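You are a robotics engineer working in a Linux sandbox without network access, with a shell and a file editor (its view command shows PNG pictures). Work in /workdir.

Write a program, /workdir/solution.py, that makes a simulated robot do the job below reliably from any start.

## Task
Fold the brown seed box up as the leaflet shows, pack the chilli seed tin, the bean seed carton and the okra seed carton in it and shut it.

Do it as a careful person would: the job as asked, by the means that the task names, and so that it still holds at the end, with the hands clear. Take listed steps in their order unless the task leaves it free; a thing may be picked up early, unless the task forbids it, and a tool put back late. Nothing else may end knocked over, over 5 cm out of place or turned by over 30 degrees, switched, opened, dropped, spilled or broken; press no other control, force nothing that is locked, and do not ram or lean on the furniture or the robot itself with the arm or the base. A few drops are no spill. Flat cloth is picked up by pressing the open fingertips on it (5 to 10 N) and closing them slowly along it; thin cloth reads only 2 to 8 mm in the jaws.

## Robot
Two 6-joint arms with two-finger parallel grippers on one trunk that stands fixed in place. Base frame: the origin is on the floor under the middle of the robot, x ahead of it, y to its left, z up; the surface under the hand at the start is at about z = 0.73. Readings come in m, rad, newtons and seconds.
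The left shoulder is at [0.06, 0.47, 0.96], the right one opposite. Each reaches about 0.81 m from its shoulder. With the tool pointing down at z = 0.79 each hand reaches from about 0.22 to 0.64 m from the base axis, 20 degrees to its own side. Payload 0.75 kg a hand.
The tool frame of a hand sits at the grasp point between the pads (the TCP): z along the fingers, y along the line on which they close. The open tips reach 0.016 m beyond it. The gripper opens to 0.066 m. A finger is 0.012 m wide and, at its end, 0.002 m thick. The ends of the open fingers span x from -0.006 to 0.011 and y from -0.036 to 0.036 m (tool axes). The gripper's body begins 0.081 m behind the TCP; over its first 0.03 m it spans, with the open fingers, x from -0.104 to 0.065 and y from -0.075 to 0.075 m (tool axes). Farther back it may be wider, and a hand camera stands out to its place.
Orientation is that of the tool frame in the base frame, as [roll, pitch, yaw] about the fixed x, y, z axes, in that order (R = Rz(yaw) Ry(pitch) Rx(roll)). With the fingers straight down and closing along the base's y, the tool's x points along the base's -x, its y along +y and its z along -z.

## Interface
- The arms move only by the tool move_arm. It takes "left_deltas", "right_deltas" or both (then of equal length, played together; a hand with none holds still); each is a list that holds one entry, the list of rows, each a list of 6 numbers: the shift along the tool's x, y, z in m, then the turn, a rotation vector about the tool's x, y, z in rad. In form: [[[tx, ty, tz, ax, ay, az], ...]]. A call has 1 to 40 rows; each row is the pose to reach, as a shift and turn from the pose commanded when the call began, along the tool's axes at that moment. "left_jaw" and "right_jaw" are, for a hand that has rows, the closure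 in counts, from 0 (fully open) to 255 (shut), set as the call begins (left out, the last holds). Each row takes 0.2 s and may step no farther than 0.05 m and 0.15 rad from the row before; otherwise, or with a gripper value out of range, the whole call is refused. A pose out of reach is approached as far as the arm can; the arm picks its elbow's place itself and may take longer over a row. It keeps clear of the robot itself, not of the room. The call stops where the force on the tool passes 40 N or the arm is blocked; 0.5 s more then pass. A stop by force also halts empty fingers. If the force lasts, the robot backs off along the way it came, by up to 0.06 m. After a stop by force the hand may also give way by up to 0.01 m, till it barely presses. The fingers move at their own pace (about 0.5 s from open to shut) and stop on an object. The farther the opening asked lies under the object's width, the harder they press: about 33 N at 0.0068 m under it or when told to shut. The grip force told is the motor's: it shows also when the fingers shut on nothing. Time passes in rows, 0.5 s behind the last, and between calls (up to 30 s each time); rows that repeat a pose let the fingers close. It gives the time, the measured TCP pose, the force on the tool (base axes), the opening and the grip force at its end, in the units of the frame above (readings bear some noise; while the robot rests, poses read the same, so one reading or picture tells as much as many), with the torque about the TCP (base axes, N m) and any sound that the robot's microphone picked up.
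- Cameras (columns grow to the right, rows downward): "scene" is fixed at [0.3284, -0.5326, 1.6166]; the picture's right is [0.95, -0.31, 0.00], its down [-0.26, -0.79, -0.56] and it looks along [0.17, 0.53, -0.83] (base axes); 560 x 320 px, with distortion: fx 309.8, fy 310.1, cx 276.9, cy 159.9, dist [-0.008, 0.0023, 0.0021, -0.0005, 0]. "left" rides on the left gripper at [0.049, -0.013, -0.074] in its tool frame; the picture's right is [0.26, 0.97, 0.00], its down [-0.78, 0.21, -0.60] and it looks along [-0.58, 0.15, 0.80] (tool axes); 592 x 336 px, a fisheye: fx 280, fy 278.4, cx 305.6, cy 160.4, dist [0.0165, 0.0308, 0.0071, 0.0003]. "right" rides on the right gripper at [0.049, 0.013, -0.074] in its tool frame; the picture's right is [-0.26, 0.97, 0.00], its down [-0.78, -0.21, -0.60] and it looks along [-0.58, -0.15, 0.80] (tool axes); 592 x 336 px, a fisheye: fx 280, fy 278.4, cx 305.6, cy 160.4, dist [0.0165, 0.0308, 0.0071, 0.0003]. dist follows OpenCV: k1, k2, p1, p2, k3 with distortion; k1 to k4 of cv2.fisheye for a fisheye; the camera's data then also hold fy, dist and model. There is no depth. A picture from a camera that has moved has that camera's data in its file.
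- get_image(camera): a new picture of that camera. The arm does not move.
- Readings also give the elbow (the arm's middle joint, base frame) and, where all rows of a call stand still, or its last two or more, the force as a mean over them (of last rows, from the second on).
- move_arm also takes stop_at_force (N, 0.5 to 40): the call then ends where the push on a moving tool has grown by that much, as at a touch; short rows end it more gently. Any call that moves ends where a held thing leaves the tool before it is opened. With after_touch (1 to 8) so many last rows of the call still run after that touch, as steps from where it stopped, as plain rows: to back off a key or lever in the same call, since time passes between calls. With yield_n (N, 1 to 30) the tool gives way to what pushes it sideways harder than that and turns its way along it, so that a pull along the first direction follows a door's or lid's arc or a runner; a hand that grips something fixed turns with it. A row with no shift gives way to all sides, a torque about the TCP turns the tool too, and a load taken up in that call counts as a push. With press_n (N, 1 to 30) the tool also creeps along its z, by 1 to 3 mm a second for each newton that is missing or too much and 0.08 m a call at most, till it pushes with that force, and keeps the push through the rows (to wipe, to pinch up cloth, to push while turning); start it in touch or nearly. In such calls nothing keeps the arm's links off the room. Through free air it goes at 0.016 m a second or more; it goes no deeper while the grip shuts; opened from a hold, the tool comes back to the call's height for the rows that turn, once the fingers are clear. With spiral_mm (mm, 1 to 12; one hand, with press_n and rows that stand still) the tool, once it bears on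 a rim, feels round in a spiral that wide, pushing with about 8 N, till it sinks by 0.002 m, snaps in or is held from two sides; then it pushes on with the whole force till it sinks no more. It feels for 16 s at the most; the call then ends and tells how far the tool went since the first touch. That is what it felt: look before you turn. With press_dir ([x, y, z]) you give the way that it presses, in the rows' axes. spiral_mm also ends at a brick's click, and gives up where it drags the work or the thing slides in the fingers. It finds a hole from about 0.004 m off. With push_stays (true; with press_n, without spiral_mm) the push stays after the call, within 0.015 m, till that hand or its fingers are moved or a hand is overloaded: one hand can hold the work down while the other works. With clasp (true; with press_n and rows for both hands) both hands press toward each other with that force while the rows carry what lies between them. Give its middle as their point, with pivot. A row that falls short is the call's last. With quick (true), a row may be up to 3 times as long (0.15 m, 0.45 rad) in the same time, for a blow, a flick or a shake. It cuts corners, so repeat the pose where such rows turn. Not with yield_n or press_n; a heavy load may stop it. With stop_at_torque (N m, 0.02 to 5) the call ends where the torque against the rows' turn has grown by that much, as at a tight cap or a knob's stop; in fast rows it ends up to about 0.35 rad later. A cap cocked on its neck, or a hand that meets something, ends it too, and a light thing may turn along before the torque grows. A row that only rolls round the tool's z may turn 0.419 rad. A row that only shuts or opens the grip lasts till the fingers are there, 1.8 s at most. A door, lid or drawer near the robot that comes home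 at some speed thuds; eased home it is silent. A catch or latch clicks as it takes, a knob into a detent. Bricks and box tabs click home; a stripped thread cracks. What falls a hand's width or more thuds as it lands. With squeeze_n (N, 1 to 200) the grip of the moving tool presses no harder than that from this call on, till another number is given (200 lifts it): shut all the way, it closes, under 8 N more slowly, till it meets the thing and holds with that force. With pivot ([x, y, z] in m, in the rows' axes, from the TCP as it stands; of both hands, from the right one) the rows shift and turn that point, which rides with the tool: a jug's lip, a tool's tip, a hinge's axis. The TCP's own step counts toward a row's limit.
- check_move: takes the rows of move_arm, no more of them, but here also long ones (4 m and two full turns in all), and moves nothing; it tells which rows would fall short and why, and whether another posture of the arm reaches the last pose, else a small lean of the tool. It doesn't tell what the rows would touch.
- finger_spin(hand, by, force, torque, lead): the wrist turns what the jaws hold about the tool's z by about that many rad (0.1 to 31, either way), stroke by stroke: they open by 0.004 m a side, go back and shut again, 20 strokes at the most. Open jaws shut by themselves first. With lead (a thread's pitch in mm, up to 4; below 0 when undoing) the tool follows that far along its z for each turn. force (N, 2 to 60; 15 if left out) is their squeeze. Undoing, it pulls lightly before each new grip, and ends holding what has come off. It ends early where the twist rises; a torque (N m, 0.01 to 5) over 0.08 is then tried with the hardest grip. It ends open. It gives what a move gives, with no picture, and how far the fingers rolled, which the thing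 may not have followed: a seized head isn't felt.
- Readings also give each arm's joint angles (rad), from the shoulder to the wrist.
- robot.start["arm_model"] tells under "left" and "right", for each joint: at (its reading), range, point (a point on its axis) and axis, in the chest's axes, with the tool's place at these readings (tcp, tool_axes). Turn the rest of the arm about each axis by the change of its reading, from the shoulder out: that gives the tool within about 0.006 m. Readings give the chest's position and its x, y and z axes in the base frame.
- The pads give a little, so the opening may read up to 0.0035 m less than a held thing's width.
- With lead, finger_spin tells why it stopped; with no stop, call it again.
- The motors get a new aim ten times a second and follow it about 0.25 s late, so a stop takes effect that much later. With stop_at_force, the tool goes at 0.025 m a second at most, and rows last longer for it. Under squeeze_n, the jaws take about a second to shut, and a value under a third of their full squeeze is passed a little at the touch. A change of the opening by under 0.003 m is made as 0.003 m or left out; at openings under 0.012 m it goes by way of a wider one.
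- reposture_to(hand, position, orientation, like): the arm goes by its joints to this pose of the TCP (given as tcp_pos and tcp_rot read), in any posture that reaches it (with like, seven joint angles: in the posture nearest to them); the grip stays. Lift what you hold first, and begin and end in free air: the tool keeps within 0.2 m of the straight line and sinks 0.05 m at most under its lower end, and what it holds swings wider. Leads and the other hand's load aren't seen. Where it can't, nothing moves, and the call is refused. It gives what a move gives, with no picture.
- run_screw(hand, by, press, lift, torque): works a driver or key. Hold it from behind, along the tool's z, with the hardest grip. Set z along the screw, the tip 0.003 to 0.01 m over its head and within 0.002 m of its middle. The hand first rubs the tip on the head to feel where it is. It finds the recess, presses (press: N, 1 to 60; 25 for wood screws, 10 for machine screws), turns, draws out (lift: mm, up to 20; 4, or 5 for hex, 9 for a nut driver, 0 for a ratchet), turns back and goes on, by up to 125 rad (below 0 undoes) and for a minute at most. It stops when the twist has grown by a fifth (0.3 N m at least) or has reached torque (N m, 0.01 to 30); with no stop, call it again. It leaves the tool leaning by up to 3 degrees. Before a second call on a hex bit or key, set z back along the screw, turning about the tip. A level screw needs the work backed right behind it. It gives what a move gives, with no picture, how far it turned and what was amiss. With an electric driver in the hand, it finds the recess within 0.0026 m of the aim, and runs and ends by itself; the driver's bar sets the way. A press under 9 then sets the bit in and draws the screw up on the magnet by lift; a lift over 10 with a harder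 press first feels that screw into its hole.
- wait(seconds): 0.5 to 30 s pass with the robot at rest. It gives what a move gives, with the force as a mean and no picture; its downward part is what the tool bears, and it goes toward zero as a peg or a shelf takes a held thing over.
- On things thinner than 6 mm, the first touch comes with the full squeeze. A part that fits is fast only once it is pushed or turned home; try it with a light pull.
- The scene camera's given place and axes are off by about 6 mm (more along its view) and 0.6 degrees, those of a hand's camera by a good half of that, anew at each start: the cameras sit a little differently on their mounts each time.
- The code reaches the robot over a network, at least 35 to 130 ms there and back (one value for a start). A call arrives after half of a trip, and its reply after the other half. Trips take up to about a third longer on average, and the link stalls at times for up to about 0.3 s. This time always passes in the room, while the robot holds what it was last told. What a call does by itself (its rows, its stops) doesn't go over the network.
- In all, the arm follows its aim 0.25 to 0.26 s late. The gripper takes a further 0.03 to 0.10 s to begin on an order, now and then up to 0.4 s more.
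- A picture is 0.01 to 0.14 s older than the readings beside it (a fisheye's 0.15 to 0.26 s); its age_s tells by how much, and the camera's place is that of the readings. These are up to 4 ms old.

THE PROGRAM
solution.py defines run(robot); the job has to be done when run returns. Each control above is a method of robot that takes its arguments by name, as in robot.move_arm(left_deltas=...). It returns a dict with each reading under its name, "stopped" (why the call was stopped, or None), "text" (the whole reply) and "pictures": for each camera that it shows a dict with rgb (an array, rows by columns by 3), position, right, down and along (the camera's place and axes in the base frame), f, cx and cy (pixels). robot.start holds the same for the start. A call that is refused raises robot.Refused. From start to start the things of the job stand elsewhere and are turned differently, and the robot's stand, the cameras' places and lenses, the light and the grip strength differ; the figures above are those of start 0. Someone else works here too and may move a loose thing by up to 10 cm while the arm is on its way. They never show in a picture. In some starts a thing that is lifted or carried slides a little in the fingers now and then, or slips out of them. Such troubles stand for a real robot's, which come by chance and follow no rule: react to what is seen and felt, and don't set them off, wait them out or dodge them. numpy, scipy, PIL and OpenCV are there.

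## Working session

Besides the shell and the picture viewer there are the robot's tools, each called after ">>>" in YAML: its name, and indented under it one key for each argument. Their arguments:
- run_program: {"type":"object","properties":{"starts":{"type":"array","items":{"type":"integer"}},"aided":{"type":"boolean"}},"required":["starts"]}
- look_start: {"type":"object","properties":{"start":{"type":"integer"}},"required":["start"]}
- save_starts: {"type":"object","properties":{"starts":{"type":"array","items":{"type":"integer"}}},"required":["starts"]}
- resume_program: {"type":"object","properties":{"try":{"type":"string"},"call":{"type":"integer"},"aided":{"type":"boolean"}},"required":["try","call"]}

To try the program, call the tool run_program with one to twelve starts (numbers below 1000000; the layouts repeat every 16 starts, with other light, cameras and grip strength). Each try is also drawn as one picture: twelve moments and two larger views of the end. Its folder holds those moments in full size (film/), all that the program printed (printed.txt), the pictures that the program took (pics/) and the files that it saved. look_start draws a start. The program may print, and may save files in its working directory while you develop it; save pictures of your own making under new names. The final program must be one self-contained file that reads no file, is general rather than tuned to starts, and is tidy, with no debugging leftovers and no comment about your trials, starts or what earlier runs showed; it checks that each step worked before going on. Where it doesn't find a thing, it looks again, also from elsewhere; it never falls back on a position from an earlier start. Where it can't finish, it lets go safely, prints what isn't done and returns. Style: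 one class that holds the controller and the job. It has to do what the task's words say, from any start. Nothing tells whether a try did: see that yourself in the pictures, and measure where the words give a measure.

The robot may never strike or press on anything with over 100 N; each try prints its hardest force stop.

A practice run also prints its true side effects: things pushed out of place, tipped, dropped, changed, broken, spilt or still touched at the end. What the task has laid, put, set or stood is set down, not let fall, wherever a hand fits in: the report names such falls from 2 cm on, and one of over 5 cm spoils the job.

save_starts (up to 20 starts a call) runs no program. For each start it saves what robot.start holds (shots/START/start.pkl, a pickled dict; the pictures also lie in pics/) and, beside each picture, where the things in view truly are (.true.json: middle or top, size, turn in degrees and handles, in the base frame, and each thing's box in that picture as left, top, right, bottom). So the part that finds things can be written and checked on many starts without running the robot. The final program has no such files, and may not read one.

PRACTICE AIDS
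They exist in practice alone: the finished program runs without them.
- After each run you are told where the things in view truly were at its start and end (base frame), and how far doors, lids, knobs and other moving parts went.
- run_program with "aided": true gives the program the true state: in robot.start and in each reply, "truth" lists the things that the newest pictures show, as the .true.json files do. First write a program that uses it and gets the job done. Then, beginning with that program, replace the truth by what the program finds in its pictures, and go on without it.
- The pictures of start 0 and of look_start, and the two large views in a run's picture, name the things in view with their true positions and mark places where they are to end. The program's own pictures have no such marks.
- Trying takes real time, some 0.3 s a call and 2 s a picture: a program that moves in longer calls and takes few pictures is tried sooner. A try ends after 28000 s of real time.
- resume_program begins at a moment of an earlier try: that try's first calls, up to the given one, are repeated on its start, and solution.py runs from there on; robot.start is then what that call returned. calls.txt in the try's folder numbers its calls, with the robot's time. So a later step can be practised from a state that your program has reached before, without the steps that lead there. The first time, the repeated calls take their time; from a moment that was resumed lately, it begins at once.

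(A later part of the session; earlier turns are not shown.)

```bash
cd /workdir && ls && wc -l src/*.py && cat src/p1.py src/p2.py
```

```text
all.py
cal0.py
ctl1.py
dev.py
dry.py
e1.py
ed.py
fits.pkl
geo.py
h1.py
kin0.py
last.sh
layouts.pkl
lib0.py
mk.py
mont.py
mounts.pkl
off.py
old
pics
reach.py
runs
shots
solution.py
src
start0
t1.py
t2.py
t3.py
t4.py
t5.py
t6.py
top.py
tr.sh
v
vis0.py
vis1.py
x.py
  272 src/p1.py
  255 src/p2.py
  216 src/p3.py
   80 src/p4.py
  122 src/p5.py
  214 src/p6.py
   99 src/p7.py
  137 src/p8.py
   28 src/p9.py
 1423 total
"""Folds the brown seed box, packs the tin and both cartons into it and shuts it.

Lengths are in mm and angles in degrees (joints in rad). The world frame is the base frame lowered
onto the table top. The box frame has its origin under the middle of the box's floor, y toward the
lid and z up; the right hand works on its +x side and the left hand, mirrored, on its -x side.
"""
import itertools
from contextlib import contextmanager
from functools import partial
from types import SimpleNamespace

import cv2
import numpy as np
from scipy.linalg import block_diag
from scipy.spatial.transform import Rotation

LEFT, RIGHT = -1, 1
HANDS = {LEFT: "left", RIGHT: "right"}
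X, Y, Z = np.eye(3)
TABLE = 730.0 * Z

# The arms: the fingertips in the tool frame, and each joint's friction band, sag and stiffness.
TIP = np.array([2.7, 0.0, 16.5])
OPEN = 66.0
JOINTS = [0, 1, 3, 4, 5, 6]
PLAY = np.array([2.6, 20.5, 7.0, 3.3, 3.1, 3.3]) * 1e-3
SAG = np.array([0.0, 3.4, 2.2, 0.0, 0.0, 0.0]) * 1e-3
STIFFNESS = np.array([150.0, 265.0, 227.0, 78.0, 37.0, 10.0])
# Spread of an arm's errors: joint zeros, camera mount (shift, turn), shoulder (shift, turn).
ARM_SPREAD = np.repeat([2.0, 3.5, 0.3, 6.0, 0.6], [6, 3, 3, 3, 3])
# An open finger in the tool frame: three edges of its outline, and points that enclose it.
FINGER_EDGES = [((13.4, 46.3, -10), (7.6, 35.8, 17)), ((5.6, 33.2, 17), (-0.2, 33.2, 17)),
                ((-2.15, 33.2, 17), (-15, 36.7, -20))]
FINGER_PARTS = [[(8, 33, 17), (8, 36, 17), (-2, 33, 17), (-27, 38, -45), (21, 60, -45), (-34, 38, -80), (21, 60, -90)],
                [(0, 40, -38), (22, 40, -42), (14, 76, -36), (24, 76, -42), (27, 76, -90), (0, 76, -110)]]

# What is packed: its size, the angles of its colour (0 red, 90 yellow), and its place and turn in the box.
ITEMS = {
    "okra seed carton": SimpleNamespace(size=(60, 40, 20), round=False, hues=(68, 105), place=(-40, -20), turn=0),
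    "bean seed carton": SimpleNamespace(size=(75, 45, 20), round=False, hues=(125, 200), place=(38, 0), turn=90),
    "chilli seed tin": SimpleNamespace(size=(51, 51, 20), round=True, hues=(-30, 25), place=(-33, 34), turn=90),
}
TIN_LABEL = 44.0

# Where the arms best reach the box (x, y, yaw) for each part of the job, and how near to that it has to be.
TRAY_SITE, PACK_SITE, SHUT_SITE = (378, 28, -105), (360, 20, -102), (390, 80, -182)
SIDE_SITES = {LEFT: (385, 45, -108), RIGHT: (385, 10, -72)}
LID_SITES = {RIGHT: (335, 85, -112), LEFT: (330, 70, -102)}
NEAR = np.array([11, 18, 4])
# Points of the box frame up to which the fingers need the table free when they go under the lid.
ELBOW_ROOM = [(150, 300, 0), (190, 200, 0), (-190, 200, 0)]

# The part of the table that is searched, as a map of square cells.
CELL = 4.0
GRID = np.stack(np.meshgrid(np.arange(0, 900, CELL), np.arange(-600, 600, CELL), 0, indexing="ij"), -1)[:, :, 0]


def vec(*values):
    return np.array(values, float)


def unit(v):
    return v / np.linalg.norm(v, axis=-1, keepdims=True)


def sin(angle):
    return np.sin(np.radians(angle))


def cos(angle):
    return np.cos(np.radians(angle))


def wrap(angle, period=360):
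    return (angle + period / 2) % period - period / 2


def rot(turn):
    """The matrix of a rotation vector given in degrees."""
    return cv2.Rodrigues(np.radians(np.asarray(turn, float)))[0]


def turn_of(matrix):
    """The rotation vector of a matrix, in degrees."""
    return Rotation.from_matrix(matrix).as_rotvec(degrees=True)


def tool(tilt, heading=0, roll=0, lean=0):
    """Tool axes for the right hand in the box frame.

    The fingers tilt from straight down toward -x (heading 0) or +y (heading 90). They close in that
    upright plane at roll 0 and across it at roll 90, camera on top. Lean then swings them toward +y.
    """
    down = np.c_[-Y, -X, -Z]
    return rot(X * lean) @ rot(-Z * heading) @ rot(Y * tilt) @ down @ rot(Z * roll)


def fork(tilt, face):
    """Tilted tool axes whose fingers lie as flat as they can on both sides of a panel that looks toward face."""
    return tool(tilt, roll=np.degrees(np.arctan2(face[1], face[2] * sin(tilt))))


def blank():
    """The panels: parent, hinge point, hinge axis, flat outline and the kind of each of its sides.

    A side is a cut edge (c), a fold (f) or of no use to the eye (-).
    """
    def strip(half, near, far):
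        return [(-half, near), (half, near), (half, far), (-half, far)]

    table = {
        "floor": (None, (0, 0), X, strip(91.5, -71.5, 71.5), "----"),
        "front wall": ("floor", (0, -71.5), -X, strip(89, -119.5, -71.5), "f-f-"),
        "wall top": ("front wall", (0, -119.5), -X, strip(88.2, -126.5, -119.5), "----"),
        "inner wall": ("wall top", (0, -126.5), -X, strip(88.2, -171.5, -126.5), "ccfc"),
        "back wall": ("floor", (0, 71.5), X, strip(89, 71.5, 119.5), "f---"),
        "lid": ("back wall", (0, 119.5), X, strip(87, 119.5, 252.5), "f---"),
        "flap": ("lid", (0, 252.5), X, [(-82, 252.5), (82, 252.5), (70.5, 292.5), (-70.5, 292.5)], "fccc"),
    }
    for s, hand in HANDS.items():
        half = {
            "side": ("floor", (91.5 * s, 0), -s * Y, [(91.5, -68), (138.7, -68), (138.7, 68), (91.5, 68)], "-c-f"),
            "front ear": (f"{hand} side", (0, -68), -X,
                          [(94, -126.7), (127.5, -126.7), (138.7, -106.5), (138.7, -68), (94, -68)], "cccf-"),
            "back ear": (f"{hand} side", (0, 68), X,
                         [(94, 68), (138.7, 68), (138.7, 103), (127.5, 124.6), (94, 124.6)], "fcc--"),
            "wing": ("lid", (87 * s, 0), -s * Y,
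                     [(87, 126), (96, 126.5), (106, 135), (115.6, 147.5), (126.3, 170), (126.3, 231), (87, 246.5)],
                     "--ccccf"),
        }
        for name, (parent, hinge, axis, outline, kinds) in half.items():
            table[f"{hand} {name}"] = (parent, hinge, axis, np.multiply(outline, (s, 1)), kinds)

    panels = {}
    for name, (parent, hinge, axis, outline, kinds) in table.items():
        corners = np.c_[outline, np.full(len(outline), 1.5)]
        sides = np.roll(corners, -1, 0) - corners
        outward = unit(np.cross(sides, Z))
        outward *= np.sign(outward[0] @ (corners[0] - corners.mean(0)))
        marks = [(corner + side * t, out, kind == "c")
                 for corner, side, out, kind in zip(corners, sides, outward, kinds) if kind != "-"
                 for t in np.linspace(0, 1, 2 * round(np.linalg.norm(side) / 7) + 1)[1::2]]
        points, normals, cut = (np.array(column) for column in zip(*marks)) if marks else (None,) * 3
        panels[name] = SimpleNamespace(parent=parent, hinge=vec(*hinge, 1.5), axis=axis, corners=corners,
                                       outward=outward, points=points, normals=normals, cut=cut)
    return panels


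PANELS = blank()
HINGES = list(PANELS)[1:]
FLAT = np.vstack([panel.corners for panel in PANELS.values()])
COMPASS = np.c_[cos(np.arange(0, 360, 10)), sin(np.arange(0, 360, 10))]
EDGED = [name for name in HINGES if PANELS[name].points is not None]
FRONT = ("front wall", "wall top", "inner wall")
SIDES = {s: f"{hand} side" for s, hand in HANDS.items()}
EARS = {(s, end): f"{HANDS[s]} {'front' if end < 0 else 'back'} ear" for end in (-1, 1) for s in (RIGHT, LEFT)}


def placed(pose, folds):
    """For each panel the turn and shift that take it from the flat blank into the world."""
    frames = {"floor": (rot(Z * pose[2]), vec(pose[0], pose[1], 0))}
    for name in HINGES:
        panel = PANELS[name]
        axes, origin = frames[panel.parent]
        bend = rot(panel.axis * folds[name])
        frames[name] = (axes @ bend, origin + axes @ (panel.hinge - bend @ panel.hinge))
    return frames


def beyond(hinges):
    """The panels that move with these hinges."""
    names = set(hinges)
    for name in HINGES:
        if PANELS[name].parent in names:
            names.add(name)
    return names


def corners_of(pose, folds):
    return np.vstack([PANELS[name].corners @ axes.T + origin for name, (axes, origin) in placed(pose, folds).items()])


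def swing(way, angle):
    """The direction of a panel that lay flat along way and is folded up by angle. Its inner face looks 90 further."""
    return way * cos(angle) + Z * sin(angle)


def on_front(wall, top, inner, along, off=0):
    """A point along the inner wall, off its middle toward the inner face, with the three front creases so bent."""
    return (vec(0, -71.5, 1.5) + 48 * swing(-Y, wall) + 7 * swing(-Y, wall + top)
            + along * swing(-Y, wall + top + inner) + off * swing(-Y, wall + top + inner + 90))


def on_lid(wall, lid, along, off=0):
    """A point along the lid, off its middle toward the inner face, with the two back creases so bent."""
    return vec(0, 71.5, 1.5) + 48 * swing(Y, wall) + along * swing(Y, wall + lid) + off * swing(Y, wall + lid + 90)


def clearance(poses, outline, points):
    """For each pose of a convex outline, how far the nearest of the points lies outside it."""
    poses = np.asarray(poses, float)
    offsets = points[:, :2] @ (1, 1j) - (poses[..., :2] @ (1, 1j))[..., None]
    local = offsets * np.exp(-1j * np.radians(poses[..., 2:]))
    gap = np.full(local.shape, -np.inf)
    for way, extent in zip(COMPASS, (outline[:, :2] @ COMPASS.T).max(0)):
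        gap = np.maximum(gap, local.real * way[0] + local.imag * way[1] - extent)
    return gap.min(-1, initial=np.inf)


def edge_points(frames, names):
    return np.vstack([PANELS[name].points @ frames[name][0].T + frames[name][1] for name in names])


def card_depth(frames, eye, rays):
    """How far each unit ray runs from the eye before it meets the card; infinite if it misses."""
    depth = np.full(len(rays), np.inf)
    for name, (axes, origin) in frames.items():
        panel = PANELS[name]
        start, along = (eye - origin) @ axes, rays @ axes
        run = (1.5 - start[2]) / (along[:, 2] + 1e-12)
        inside = (start + along * run[:, None]) @ panel.outward.T < (panel.corners * panel.outward).sum(1)
        depth = np.where(inside.all(1) & (run > 0), np.minimum(depth, run), depth)
    return depth


def project(lens, camera, points):
    """The pixels of points in a hand's fisheye camera, which stands at camera = (place, axes)."""
    v = (points - camera[0]) @ camera[1]
    radius = np.hypot(v[..., 0], v[..., 1]) + 1e-9
    angle = np.arctan2(radius, v[..., 2])
    bent = angle * np.polyval([*lens.dist[::-1], 1], angle ** 2)
    return v[..., :2] * (bent / radius)[..., None] * lens.focal + lens.centre


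def rays_of(lens, camera, pixels):
    """The unit rays through pixels of a hand's camera, in the world."""
    flat = (pixels - lens.centre) / lens.focal
    angles = np.linspace(0, 1.4, 100)
    angle = np.interp(np.linalg.norm(flat, axis=1), angles * np.polyval([*lens.dist[::-1], 1], angles ** 2), angles)
    return np.c_[unit(flat) * np.sin(angle)[:, None], np.cos(angle)] @ camera[1].T


def sample(image, pixels):
    """The values of an image at fractional pixels; zero outside it."""
    grid = np.clip(pixels, -9, 4000).astype(np.float32).reshape(-1, pixels.shape[-2], 2)
    return cv2.remap(image, grid, None, cv2.INTER_LINEAR).reshape(pixels.shape[:-1] + image.shape[2:])


def filtered(profiles, kernel):
    return np.lib.stride_tricks.sliding_window_view(profiles, len(kernel), axis=-1) @ kernel


def peaks(curves):
    """The place (from the middle) and the height of each row's highest point."""
    rows, best = np.arange(len(curves)), curves[:, 1:-1].argmax(1) + 1
    before, top, after = curves[rows, best - 1], curves[rows, best], curves[rows, best + 1]
    fraction = np.clip(0.5 * (after - before) / np.maximum(2 * top - before - after, 1e-9), -1, 1)
    return best + fraction - (curves.shape[1] - 1) / 2, top


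def solve(residuals, start, mean, weight, scale, noise=1.0, rounds=3):
    """Robust least squares with a Gaussian prior. Gives the solution and its information matrix."""
    x = np.array(start, float)
    for _ in range(rounds):
        r = residuals(x)
        jacobian = np.array([residuals(x + step * 1e-3) - r for step in np.eye(len(x))]).T * 1e3
        trust = 1 / (scale ** 2 + r ** 2) / noise ** 2
        information = jacobian.T @ (jacobian * trust[:, None]) + weight
        x -= np.linalg.solve(information, jacobian.T @ (trust * r) + weight @ (x - mean))
    return x, information


class SeedBoxJob:
    """The controller of both arms and the job. A RuntimeError means that an action has miscarried."""

    def __init__(self, robot):
        self.robot = robot
        self.reply = robot.start
        self.clicks = 0
        self.arms = {}
        for s in HANDS:
            self.set_up_arm(s)
        self.pose = None
        self.folds = dict.fromkeys(HINGES, 0.0)
        self.creased = []
        self.views = []
        self.items = {}
        self.obstacles = None
        self.table_edge = None
        self.locked = False

    # ---------------------------------------------------------------- the arms

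    def set_up_arm(self, s):
        model, picture = self.reply["arm_model"][HANDS[s]], self.reply["pictures"][HANDS[s]]
        chest = np.array(self.reply["chest position"]) * 1e3 - TABLE
        place, axes = self.reading(s)
        camera_axes = rot(turn_of(np.c_[picture["right"], picture["down"], picture["along"]]))
        arm = self.arms[s] = SimpleNamespace(
            zero=np.array(model["at"])[JOINTS], limits=np.array(model["range"])[JOINTS].T,
            points=np.array(model["point"])[JOINTS] * 1e3 + chest, axes=unit(np.array(model["axis"])[JOINTS]),
            tcp=np.array(model["tcp"]) * 1e3 + chest, tool=rot(turn_of(np.array(model["tool_axes"]).T)),
            mount=((np.array(picture["position"]) * 1e3 - TABLE - place) @ axes, axes.T @ camera_axes),
            lens=SimpleNamespace(focal=vec(picture["f"], picture["fy"]), centre=vec(picture["cx"], picture["cy"]),
                                 dist=np.array(picture["dist"])),
            errors=np.zeros(18), certainty=np.diag(ARM_SPREAD ** -2), clear=None,
            command=(place, axes), slack=np.zeros(6), settled=0, jaws=OPEN)
        arm.joints = self.read_joints(s)
        arm.aim = (*self.tip(s), np.zeros(3))

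    def reading(self, s):
        place, angles = self.reply[f"{HANDS[s]}_tcp_pos"], self.reply[f"{HANDS[s]}_tcp_rot"]
        return np.array(place) * 1e3 - TABLE, Rotation.from_euler("xyz", angles).as_matrix()

    def width(self, s):
        return self.reply[f"{HANDS[s]}_gripper_width"] * 1e3

    def read_joints(self, s):
        return self.inverse(s, *self.reading(s), np.array(self.reply[f"{HANDS[s]}_joint angles"])[JOINTS])[0]

    def forward(self, s, joints):
        """The TCP's place and axes by the arm's model, with the joints' points and axes."""
        arm = self.arms[s]
        turn, shift, points, axes = np.eye(3), np.zeros(3), [], []
        for point, axis, angle in zip(arm.points, arm.axes, np.degrees(joints - arm.zero)):
            points.append(turn @ point + shift)
            axes.append(turn @ axis)
            turn = turn @ rot(axis * angle)
            shift = points[-1] - turn @ point
        return turn @ arm.tcp + shift, turn @ arm.tool, np.array(points), np.array(axes)

    def inverse(self, s, place, axes, joints):
        for _ in range(40):
            tcp, now, points, joint_axes = self.forward(s, joints)
            miss = np.r_[(place - tcp) / 1e3, np.radians(turn_of(axes @ now.T))]
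            if np.abs(miss).max() < 2e-5:
                return joints, True
            jacobian = np.c_[np.cross(joint_axes, tcp - points) / 1e3, joint_axes]
            step = np.linalg.solve(jacobian @ jacobian.T + 1e-6 * np.eye(6), jacobian @ miss)
            joints = np.clip(joints + step * min(1, 0.3 / np.abs(step).max()), *self.arms[s].limits)
        return joints, False

    def true_tool(self, s, joints, errors):
        """Where the TCP truly is at these joint readings."""
        shoulder, tilt = self.arms[s].points[1], rot(errors[15:])
        place, axes = self.forward(s, joints + np.radians(errors[:6]))[:2]
        return shoulder + errors[12:15] + tilt @ (place - shoulder), tilt @ axes

    def tip(self, s, joints=None):
        """The point between the fingertips and the tool's axes."""
        place, axes = self.true_tool(s, self.read_joints(s) if joints is None else joints, self.arms[s].errors)
        return place + axes @ TIP, axes

    def joints_for(self, s, tip, axes, near):
        """The joint readings that truly bring the fingertips to this pose, or None."""
        arm = self.arms[s]
        shoulder, tilt, offsets = arm.points[1], rot(arm.errors[15:]), np.radians(arm.errors[:6])
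        place = shoulder + (tip - axes @ TIP - shoulder - arm.errors[12:15]) @ tilt
        joints, reached = self.inverse(s, place, tilt.T @ axes, near + offsets)
        return joints - offsets if reached else None

    def posture_for(self, s, tip, axes):
        """Like joints_for, but always with the wrist bent downward, wherever the arm now is."""
        for roll in (0, 2, -2):
            joints = self.joints_for(s, tip, axes, vec(0.8, 0.5, 1.3, 0, 1.2, roll))
            if joints is not None and joints[4] > 0:
                return joints
        return None

    def command_for(self, s, joints, slack, force):
        """The pose to ask for so that the soft joints come to rest here while the fingers exert force."""
        tcp, _, points, axes = self.forward(s, joints)
        links = ((1, (points[1] + points[2]) / 2, 7.85), (2, (points[2] + points[4]) / 2, 7.26),
                 (5, (points[4] + tcp) / 2, 7.36))
        gravity = sum((np.arange(6) <= last) * np.cross(axes, middle - points)[:, 2] * weight
                      for last, middle, weight in links) / 1e3
        push = np.cross(axes, tcp - points) @ force / 1e3
        return self.forward(s, joints + slack * PLAY + gravity * SAG + push / STIFFNESS)[:2]

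    # ---------------------------------------------------------------- motion

    @staticmethod
    def interpolate(starts, paths, shift, turn, least=1):
        """Cuts the hands' paths, leg by leg and in step with each other, into short rows."""
        rows, now = {s: [] for s in paths}, dict(starts)
        for leg in range(max(map(len, paths.values()))):
            ends = {s: path[min(leg, len(path) - 1)] for s, path in paths.items()}
            turns = {s: turn_of(now[s][1].T @ ends[s][1]) for s in paths}
            count = max(least, *(int(max(np.linalg.norm(ends[s][0] - now[s][0]) / shift,
                                         np.linalg.norm(turns[s]) / turn)) + 1 for s in paths))
            for s, end in ends.items():
                for t in np.arange(1, count + 1) / count:
                    row = [a + (b - a) * t for a, b in zip(now[s], end)]
                    row[1] = now[s][1] @ rot(turns[s] * t)
                    rows[s].append(tuple(row))
                now[s] = end
        return rows

    def play(self, rows, jaws, settle, pace=45, **options):
        """Sends rows of (fingertip place, tool axes, force) to the arms.

        With settle the hands end in free air, and what they then miss corrects later commands.
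        """
        commands, ends = {s: [] for s in rows}, {}
        for s, path in rows.items():
            joints, slack = self.arms[s].joints, self.arms[s].slack
            for tip, axes, force in path:
                before, joints = joints, self.joints_for(s, tip, axes, joints)
                if joints is None:
                    raise RuntimeError(f"the {HANDS[s]} hand cannot reach {tip.round()}")
                slack = np.clip(slack + (joints - before) / 0.002, -1, 1)
                commands[s].append(self.command_for(s, joints, slack, force))
            ends[s] = joints, slack, path[-1]
        commands = self.interpolate({s: self.arms[s].command for s in rows}, commands, pace, 8)
        for first in range(0, max(map(len, commands.values())), 40):
            self.send({s: path[first:first + 40] for s, path in commands.items()}, jaws, options)
        for s in rows:
            arm = self.arms[s]
            arm.joints, arm.slack, arm.aim = ends[s]
            if settle:
                arm.settled += 1
                gain = max(0.3, 1 / arm.settled)
                wanted, got = self.forward(s, arm.joints), self.reading(s)
                arm.command = (arm.command[0] + gain * (got[0] - wanted[0]),
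                               rot(gain * turn_of(got[1] @ wanted[1].T)) @ arm.command[1])

    def send(self, commands, jaws, options):
        call = {"squeeze_n": 200, **options} if 0 in jaws.values() else dict(options)
        for s, path in commands.items():
            place, axes = self.arms[s].command
            call[f"{HANDS[s]}_deltas"] = [[np.r_[(p - place) @ axes / 1e3, np.radians(turn_of(axes.T @ a))].tolist()
                                           for p, a in path]]
            if jaws.get(s) is not None:
                self.arms[s].jaws = jaws[s]
                call[f"{HANDS[s]}_jaw"] = int(np.clip(round(255 * (1 - jaws[s] / OPEN)), 0, 255))
        try:
            self.reply = self.robot.move_arm(**call)
        except self.robot.Refused as refusal:
            raise RuntimeError(f"a move was refused: {refusal}") from None
        self.clicks += self.reply["text"].count("click")
        for s, path in commands.items():
            self.arms[s].command = path[-1]
        short = [line for line in self.reply["text"].splitlines() if "out of reach" in line]
        if self.reply["stopped"] or short:
            for s, arm in self.arms.items():
                arm.command, arm.joints, arm.settled = self.reading(s), self.read_joints(s), 0
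                arm.aim = (*self.tip(s), np.zeros(3))
            raise RuntimeError(f"a move was cut short: {self.reply['stopped'] or short[0]}")

    def move(self, paths, jaws=None, step=25, least=1, hold=0, settle=False, **options):
        """Leads one hand or both through their poses along straight lines."""
        rows = self.interpolate({s: self.arms[s].aim for s in paths}, paths, step, 6, least)
        self.play({s: path + path[-1:] * (hold + settle) for s, path in rows.items()}, jaws or {}, settle, **options)

    def go(self, s, *path, jaws=None, **options):
        self.move({s: path}, {s: jaws}, **options)

    def travel(self, goals, jaws=None):
        """Takes one hand or both through free air to a pose, evenly in their joints; they roll while high."""
        ends = {s: self.posture_for(s, *goal[:2]) for s, goal in goals.items()}
        count = 1
        for s, end in ends.items():
            if end is None:
                raise RuntimeError(f"the {HANDS[s]} hand cannot reach {goals[s][0].round()}")
            way = [self.tip(s, joints) for joints in np.linspace(self.arms[s].joints, end, 6)]
            for (a, a_axes), (b, b_axes) in zip(way, way[1:]):
                count = max(count, np.linalg.norm(b - a) / 6.5, np.linalg.norm(turn_of(a_axes.T @ b_axes)) / 1.4)
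        rows = {}
        for s, end in ends.items():
            start, shares = self.arms[s].joints, np.linspace(np.zeros(6), 1, int(count) + 2)[1:]
            rising = goals[s][0][2] > self.arms[s].aim[0][2]
            shares[:, 5] = shares[:, 5] ** 2 if rising else 1 - (1 - shares[:, 5]) ** 2
            rows[s] = [(*self.tip(s, joints), np.zeros(3)) for joints in start + (end - start) * shares] + [goals[s]]
        self.play(rows, jaws or {}, True)

    def wait(self, seconds):
        self.reply = self.robot.wait(seconds=seconds)
        self.clicks += self.reply["text"].count("click")

    def at(self, s, point, axes, force=0, pose=None):
        """The world pose for one given in the box frame, mirrored for the left hand.

        A plain number for the force presses straight down.
        """
        pose = self.pose if pose is None else pose
        turn = rot(Z * pose[2]) @ np.diag([s, 1, 1])
        force = -force * Z if np.isscalar(force) else force
        return vec(pose[0], pose[1], 0) + turn @ point, turn @ axes @ np.diag([1, s, 1]), turn @ force

    def finger(self, s, point, axes, opening, force=0):
        """Like at, but for the inner face of the lower finger of a hand that is open so wide."""
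        return self.at(s, point + axes[:, 1] * opening / 2, axes, force)

    def aside(self, s):
        """A pose in which the hand is out of the way."""
        return self.at(s, (250, 360, 200), tool(10, roll=-45), pose=vec(0, 0, -90))

    def pin(self, s, force):
        """Lowers the shut fingers from where they hover and presses the card onto the table with them."""
        place, axes, _ = self.arms[s].aim
        spot, slack = place * (1, 1, 0), np.zeros(3)
        self.go(s, (spot + 15 * Z, axes, slack), jaws=0, settle=True)
        self.go(s, (spot + 3 * Z, axes, slack), (spot + 3 * Z, axes, -force * Z), least=2)

    def rise(self, *hands, height=95, jaws=None):
        """Takes the load off the hands and lifts them straight up."""
        paths = {}
        for s in hands:
            place, axes, _ = self.arms[s].aim
            paths[s] = [(place + up * Z, axes, np.zeros(3)) for up in (0, 6, max(height - place[2], 10))]
        self.move(paths, dict.fromkeys(hands, jaws), least=2 if jaws is None else 3)

    def withdraw(self, s, jaws):
        """Opens the fingers so wide and draws them back along themselves."""
        place, axes, _ = self.arms[s].aim
        self.go(s, *((place - back * axes[:, 2], axes, np.zeros(3)) for back in (0, 8, 75)), jaws=jaws, least=3)

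    def let_go(self):
        """Frees the hands from whatever they hold or touch: both at once, else one by one."""
        for hands in ((LEFT, RIGHT), (LEFT,), (RIGHT,)):
            try:
                self.rise(*hands, height=140, jaws=min(max(map(self.width, hands)) + 12, OPEN))
                if len(hands) == 2:
                    return
            except RuntimeError as trouble:
                print(f"While letting go, {trouble}.")
```

```bash
cd /workdir && cat src/p3.py src/p4.py
```

```text
    # ---------------------------------------------------------------- seeing

    def snap(self, s):
        """A picture of a hand's camera, with the logarithms of its brightness and of red over green and blue."""
        rgb = np.asarray(self.robot.get_image(camera=HANDS[s])["pictures"][HANDS[s]]["rgb"], np.uint8)
        smooth = cv2.GaussianBlur(rgb.astype(np.float32), (0, 0), 0.7) + 8
        return SimpleNamespace(s=s, joints=self.read_joints(s), rgb=rgb, light=np.log(smooth.mean(2) + 8),
                               redness=np.log(smooth[..., 0] / smooth[..., 1]),
                               warmth=np.log(smooth[..., 0] / smooth[..., 2]))

    def mount(self, s, error):
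        place, axes = self.arms[s].mount
        return place + error[:3], rot(error[3:]) @ axes

    def camera(self, view, errors=None):
        errors = self.arms[view.s].errors if errors is None else errors
        tcp, axes = self.true_tool(view.s, view.joints, errors)
        place, turn = self.mount(view.s, errors[6:12])
        return tcp + axes @ place, axes @ turn

    def find_fingers(self, s, views):
        """Learns how the camera sits on the hand from the open fingers' outline, and which pixels they hide."""
        arm = self.arms[s]
        light = np.median([view.light for view in views if view.s == s], 0).astype(np.float32)
        edges = [np.multiply(edge, (1, side, 1))[::side] for edge in FINGER_EDGES for side in (1, -1)]
        points = np.vstack([np.linspace(a, b, 11)[1:-1] for a, b in edges])
        along = np.repeat([unit(b - a) for a, b in edges], 9, 0)
        error, prior = np.zeros(6), np.diag(ARM_SPREAD[6:12] ** -2)
        for reach in (22, 16, 10, 6, 4):
            pixels = project(arm.lens, self.mount(s, error), points)
            across = unit(project(arm.lens, self.mount(s, error), points + along) - pixels)[:, ::-1] * (-1, 1)
            profiles = sample(light, pixels[:, None] + across[:, None] * np.arange(-reach - 2, reach + 3)[:, None])
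            offsets = peaks(filtered(profiles if reach > 6 else np.exp(profiles), vec(-1, -2, 0, 2, 1)))[0]
            error, information = solve(
                lambda e: ((project(arm.lens, self.mount(s, e), points) - pixels) * across).sum(1) - offsets,
                error, 0, prior, reach / 8)
        arm.errors[6:12], arm.certainty[6:12, 6:12] = error, information
        hidden = np.zeros(light.shape, np.uint8)
        for part, side in itertools.product(FINGER_PARTS, (1, -1)):
            corners = np.multiply(part, (1, side, 1))
            pixels = project(arm.lens, self.mount(s, error), (corners + corners[:, None]).reshape(-1, 3) / 2)
            cv2.fillConvexPoly(hidden, cv2.convexHull(pixels.astype(np.int32)), 1)
        arm.clear = 1 - cv2.dilate(hidden, np.ones((9, 9))).astype(np.float32)

    def develop(self, view):
        """Maps a view onto the table, takes the wood's colour out of it and rates each pixel as card (-1 to 1)."""
        arm = self.arms[view.s]
        view.cells = project(arm.lens, self.camera(view), GRID)
        view.seen = sample(arm.clear, view.cells) > 0.99
        table = view.seen & (np.abs(GRID[..., 0] - 480) < 180) & (np.abs(GRID[..., 1]) < 480)
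        wood, card = np.percentile(sample(view.warmth, view.cells)[table], (30, 95))
        view.warmth -= wood
        view.redness -= np.percentile(sample(view.redness, view.cells)[table], 30)
        contrast = np.clip(card - wood, 0.2, 0.42)
        card = np.clip(2 * view.warmth / contrast - 1, -1, 1)
        view.layers = np.dstack([view.light / contrast, view.warmth / contrast, card, arm.clear]).astype(np.float32)

    def search(self, views, yaws):
        """Finds the box roughly: where its shadows, cast from the cameras onto the table, best cover card."""
        frames, span = placed(self.pose, self.folds), 100
        steps = np.arange(-span, span + 1) * CELL
        patch = np.stack(np.meshgrid(steps + self.pose[0], steps + self.pose[1], 0, indexing="ij"), -1).reshape(-1, 3)
        pairs = []
        for view in views:
            eye = self.camera(view)[0]
            shadow = np.isfinite(card_depth(frames, eye, unit(patch - eye))).reshape(len(steps), -1).astype(np.float32)
            pairs.append((np.pad(sample(view.layers, view.cells)[..., 2] * view.seen, span),
                          2 * shadow - cv2.dilate(shadow, np.ones((17, 17)))))
        found = []
        for yaw in yaws:
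            turn = cv2.getRotationMatrix2D((span, span), float(yaw - self.pose[2]), 1)
            score = sum(cv2.matchTemplate(card, cv2.warpAffine(shape, turn, shape.shape), cv2.TM_CCORR)
                        for card, shape in pairs)
            found.append((score.max(), *GRID.reshape(-1, 3)[score.argmax(), :2], yaw))
        self.pose = vec(*max(found)[1:])

    def match(self, view, camera, frames, names, reach):
        """Seeks the named panels' edges across themselves, up to reach pixels from where they should be.

        Far searches follow only the outline against the table. Gives, for each point that is in sight,
        its pixel, the way across, how far that way the edge lies and how distinct it is (0 to 1).
        """
        lens, eye = self.arms[view.s].lens, camera[0]
        points = edge_points(frames, names)
        outward = np.vstack([PANELS[name].normals @ frames[name][0].T for name in names])
        face = np.vstack([np.tile(frames[name][0][:, 2], (len(PANELS[name].cut), 1)) for name in names])
        cut = np.concatenate([PANELS[name].cut for name in names])
        rays, along = unit(points - eye), np.cross(face, outward)
        away = unit(np.cross(rays, along))
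        away *= np.sign((away * outward).sum(1))[:, None]
        rim = cut & ((outward * rays).sum(1) < 0)
        shown = points + away * np.where(cut, ~rim * np.abs((away * face).sum(1)), 1)[:, None] * 1.5
        outline = np.isinf(card_depth(frames, eye, unit(points + 4 * away - eye)))
        outline &= np.isinf(card_depth(frames, eye, unit(points + 11 * away - eye)))
        in_sight = card_depth(frames, eye, unit(points + 2 * away - eye)) > np.linalg.norm(points - eye, axis=1) + 4

        pixels = project(lens, camera, shown)
        lengthwise = project(lens, camera, shown + along) - pixels
        across = unit(lengthwise)[:, ::-1] * (-1, 1)
        across *= np.sign(((project(lens, camera, shown + away) - pixels) * across).sum(1))[:, None]
        lines = pixels[:, None] + across[:, None] * np.arange(-reach - 4, reach + 5)[:, None]
        strips = sample(view.layers, lines + lengthwise[:, None] * np.linspace(-3, 3, 5)[:, None, None, None])
        card, clear = strips[..., 2].mean(0), filtered(strips[..., 3].min(0), np.ones(9)) > 8.9
        inner, outer = (filtered(card, vec(1, 1, 1, 0, 0, 0, 0, 0, 0)[::way] / 3) for way in (1, -1))
        if reach > 6:
            response = (inner - outer) / 2 * outline[:, None]
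            nearness = 1 - 0.3 * np.linspace(-1, 1, 2 * reach + 1) ** 2
            offsets, strength = peaks(response * clear * nearness)
        else:
            change = np.hypot(np.diff(strips[..., 0]), 1.5 * np.diff(strips[..., 1].mean(0))).mean(0)
            response = filtered(change, vec(0.1, 0.4, 0.8, 1, 1, 0.8, 0.4, 0.1)) / 1.3 - 0.15
            fitting = np.clip(np.where(outline[:, None], inner - outer, np.minimum(inner, outer) + 1), 0, 1)
            offsets, strength = peaks(response * fitting * clear)
        index = np.flatnonzero(in_sight & (cut | outline) & clear[:, reach])
        return SimpleNamespace(index=index, pixels=project(lens, camera, points[index]), across=across[index],
                               offsets=offsets[index], strength=np.clip(strength[index], 0, 1))

    def fit(self, views, reaches, names=EDGED, loose=(), calibrate=False):
        """Refines the box's pose, the loose hinges and on request the arms' errors, on the named panels' edges.

        Gives the share of the edges in sight that then lie where they should.
        """
        free = np.arange(18) if calibrate else np.arange(12, 15)
        if calibrate:
            priors = [arm.certainty for arm in self.arms.values()]
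        else:
            priors = [np.eye(3) / 0.7 ** 2] * 2
        weight = block_diag(np.eye(3) / 30 ** 2, np.eye(len(loose)) / 4 ** 2, *priors)
        x = mean = np.concatenate([self.pose, [self.folds[name] for name in loose]]
                                  + [arm.errors[free] for arm in self.arms.values()])

        def unpack(values):
            errors = {s: arm.errors.copy() for s, arm in self.arms.items()}
            for s, part in zip(errors, values[3 + len(loose):].reshape(2, -1)):
                errors[s][free] = part
            return values[:3], {**self.folds, **dict(zip(loose, values[3:]))}, errors

        def scene(values):
            pose, folds, errors = unpack(values)
            return placed(pose, folds), [self.camera(view, errors[view.s]) for view in views]

        def misses(values):
            frames, cameras = scene(values)
            points = edge_points(frames, names)
            return np.concatenate([
                ((project(self.arms[view.s].lens, camera, points[m.index]) - m.pixels) * m.across).sum(1) - m.offsets
                for view, camera, m in zip(views, cameras, matches)])

        for reach in reaches:
            frames, cameras = scene(x)
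            matches = [self.match(view, camera, frames, names, reach) for view, camera in zip(views, cameras)]
            distinct = np.concatenate([m.strength for m in matches]) > 0.3
            x = solve(lambda values: misses(values)[distinct], x, mean, weight, max(0.8, reach / 4), noise=2)[0]
        self.pose, self.folds, errors = unpack(x)
        if calibrate:
            for s, arm in self.arms.items():
                arm.errors = errors[s]
        return np.sum(distinct & (np.abs(misses(x)) < 2)) / max(len(distinct), 40)

    def scan(self, views, hinge, low, high):
        """Sets a hinge to the angle at which the edges beyond it show best."""
        names = [name for name in EDGED if name in beyond([hinge])]
        cameras = [self.camera(view) for view in views]
        angles, scores = np.arange(low, high + 1, 2.0), []
        for angle in angles:
            frames = placed(self.pose, {**self.folds, hinge: angle})
            strength = np.concatenate([self.match(view, camera, frames, names, 3).strength
                                       for view, camera in zip(views, cameras)])
            scores.append((strength - 0.4).sum() / (len(strength) + 15))
        self.folds[hinge] = angles[np.argmax(np.convolve(np.pad(scores, 1, "edge"), [1, 2, 1], "valid"))]

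    def sight(self, views, name):
        """Finds an item by its colour and outline. Gives its place, its turn and the misfit (mm), or None."""
        item, found = ITEMS[name], []
        length, width, height = item.size
        yaws = np.arange(0, 180, 1.5)
        shape = COMPASS * TIN_LABEL / 2 if item.round else vec((1, 1), (1, -1), (-1, 1), (-1, -1)) * (length, width) / 2
        extents = np.array([(shape @ rot(Z * yaw)[:2, :2].T @ COMPASS.T).max(0) for yaw in yaws])
        for view in views:
            arm, camera = self.arms[view.s], self.camera(view)
            yellowness = view.warmth - view.redness
            hue = wrap(np.degrees(np.arctan2(yellowness, view.redness)) - 90) + 90
            vivid = np.hypot(view.redness, yellowness) * (hue > item.hues[0]) * (hue < item.hues[1]) * arm.clear
            mask = cv2.morphologyEx((vivid > 0.25).astype(np.uint8), cv2.MORPH_OPEN, np.ones((2, 2)))
            count, labels, stats, _ = cv2.connectedComponentsWithStats(cv2.dilate(mask, np.ones((5, 5))))
            for label in np.flatnonzero(stats[1:, cv2.CC_STAT_AREA] > 200) + 1:
                patch = vivid * (labels == label)
                pixels = np.argwhere(patch > 0.4 * np.percentile(patch[patch > 0.25], 40))[:, ::-1]
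                rays = rays_of(arm.lens, camera, cv2.convexHull(pixels.astype(np.float32))[:, 0])
                drop = camera[0][2] - height
                rim = rays[:, :2] * drop / np.maximum(-rays[:, 2:], 1e-3)
                sides = np.maximum(0, -COMPASS @ rim.mean(0)) * height / (drop + height) * (not item.round)
                spare = (rim @ COMPASS.T).max(0) - sides - extents
                places = spare @ COMPASS * 2 / len(COMPASS)
                misfits = np.sqrt(((spare - places @ COMPASS.T) ** 2).mean(1))
                best = misfits.argmin()
                distance = np.hypot(np.linalg.norm(places[best]), drop)
                place = camera[0][:2] + places[best]
                if misfits[best] < 9 and 150 < place[0] < 750 and abs(place[1]) < 600:
                    found.append((misfits[best] + distance / 200, *place, yaws[best], misfits[best]))
        if not found:
            return None
        _, x, y, yaw, misfit = min(found)
        return SimpleNamespace(place=vec(x, y, 0), yaw=yaw, misfit=misfit)

    @staticmethod
    def find_obstacles(views):
        """Points round the things beyond the blank that are paler or bluer than the table."""
        seen = sum(view.seen.astype(int) for view in views)
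        cool = sum(view.seen & (sample(view.warmth, view.cells) < -0.07) for view in views)
        mask = (2 * cool > seen) & (GRID[..., 0] > 350) & (np.abs(GRID[..., 1]) < 500)
        mask = cv2.morphologyEx(mask.astype(np.uint8), cv2.MORPH_OPEN, np.ones((4, 4)))
        rims = [rim[::3, 0] for rim in cv2.findContours(mask, cv2.RETR_EXTERNAL, cv2.CHAIN_APPROX_NONE)[0]
                if cv2.contourArea(rim) > 300]
        return np.vstack([GRID[rim[:, 1], rim[:, 0]] for rim in rims] + [np.zeros((0, 3))])

    # ---------------------------------------------------------------- looking

    def photograph(self, poses):
        """Takes the open hands to these poses and a picture with each."""
        self.travel(poses, dict.fromkeys(poses, OPEN))
        views = [self.snap(s) for s in poses]
        for view in views:
            if self.arms[view.s].clear is not None:
                self.develop(view)
        return views

    def tour(self, stations, pose=None):
        """Pictures of both hands from each station, which is given in the box frame."""
        return [view for point, axes in stations
                for view in self.photograph({s: self.at(s, point, axes, pose=pose) for s in HANDS})]

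    def interpret(self, views, doubts):
        """Updates the box's pose and folds. Doubts gives the range of each hinge that may have moved far."""
        self.fit(views, (28, 18, 10, 5), [name for name in EDGED if name not in beyond(doubts)])
        for hinge, (low, high) in doubts.items():
            self.scan(views, hinge, low, high)
        self.creased += [hinge for hinge in doubts if hinge not in self.creased]
        return self.fit(views, (5, 3, 3), loose=self.creased)

    def look(self, doubts=None, toward=0):
        """Measures the box from both sides, so far toward the lid; from elsewhere too if it is not as expected."""
        pose, folds, self.views = self.pose, dict(self.folds), []
        height = 170 if folds["back wall"] < 20 else 210
        for station in (((125, toward, height), tool(8, roll=-90)), ((100, toward - 30, height + 40), tool(14, roll=-20))):
            self.views += self.tour([station], vec(min(pose[0], 450 - toward), np.clip(pose[1], -40, 100), np.clip(wrap(pose[2] + 90), -14, 14) - 90))
            for lost in (False, True):
                self.pose, self.folds = pose, dict(folds)
                if lost:
                    self.search(self.views, pose[2] + np.arange(-42, 43, 6))
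                if self.interpret(self.views, doubts or {}) > 0.55:
                    return
        self.pose, self.folds = pose, folds
        raise RuntimeError("the box could not be made out")

    def survey(self):
        """Looks over the whole table, finds the things and learns roughly how far the arms' readings are off."""
        views = self.tour([((150, 270, 280), tool(0)), ((230, 300, 270), tool(0, lean=-20, roll=35)),
                           ((170, 400, 280), tool(0, lean=16)), ((130, 440, 250), tool(14, roll=-50, lean=8)),
                           ((130, 330, 250), tool(16, roll=-80, lean=-8)), ((130, 330, 230), tool(22, roll=10))],
                          pose=vec(0, 0, -90))
        for s in HANDS:
            self.find_fingers(s, views)
        for view in views:
            self.develop(view)
        self.pose = vec(400, 0, 0)
        self.search(views, range(0, 360, 6))
        quality = self.fit(views, (40, 28, 18, 10, 5, 3), calibrate=True)
        self.items = {name: self.sight(views, name) for name in ITEMS}
        self.obstacles = self.find_obstacles(views)
        self.obstacles = self.obstacles[[
            clearance(self.pose, FLAT, point[None]) > 5
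            and all(np.linalg.norm(point - seen.place) > 75 for seen in self.items.values() if seen)
            for point in self.obstacles]]
        self.table_edge = corners_of(self.pose, self.folds)[:, 0].min()
        return quality

    def achieve(self, what, done, action, tries=4):
        """Repeats an action, which is told the number of the try, till done() holds."""
        for attempt in range(tries):
            if done():
                return
            action(attempt)
        if not done():
            raise RuntimeError(f"{what} did not work")

    @contextmanager
    def checked(self, doubts=None, toward=0):
        """Frames a handling of the box: the hands let go if it miscarries, and the box is measured afterward."""
        try:
            yield
        except RuntimeError as trouble:
            print(f"Letting go, as {trouble}.")
            self.let_go()
        self.look(doubts, toward)
```

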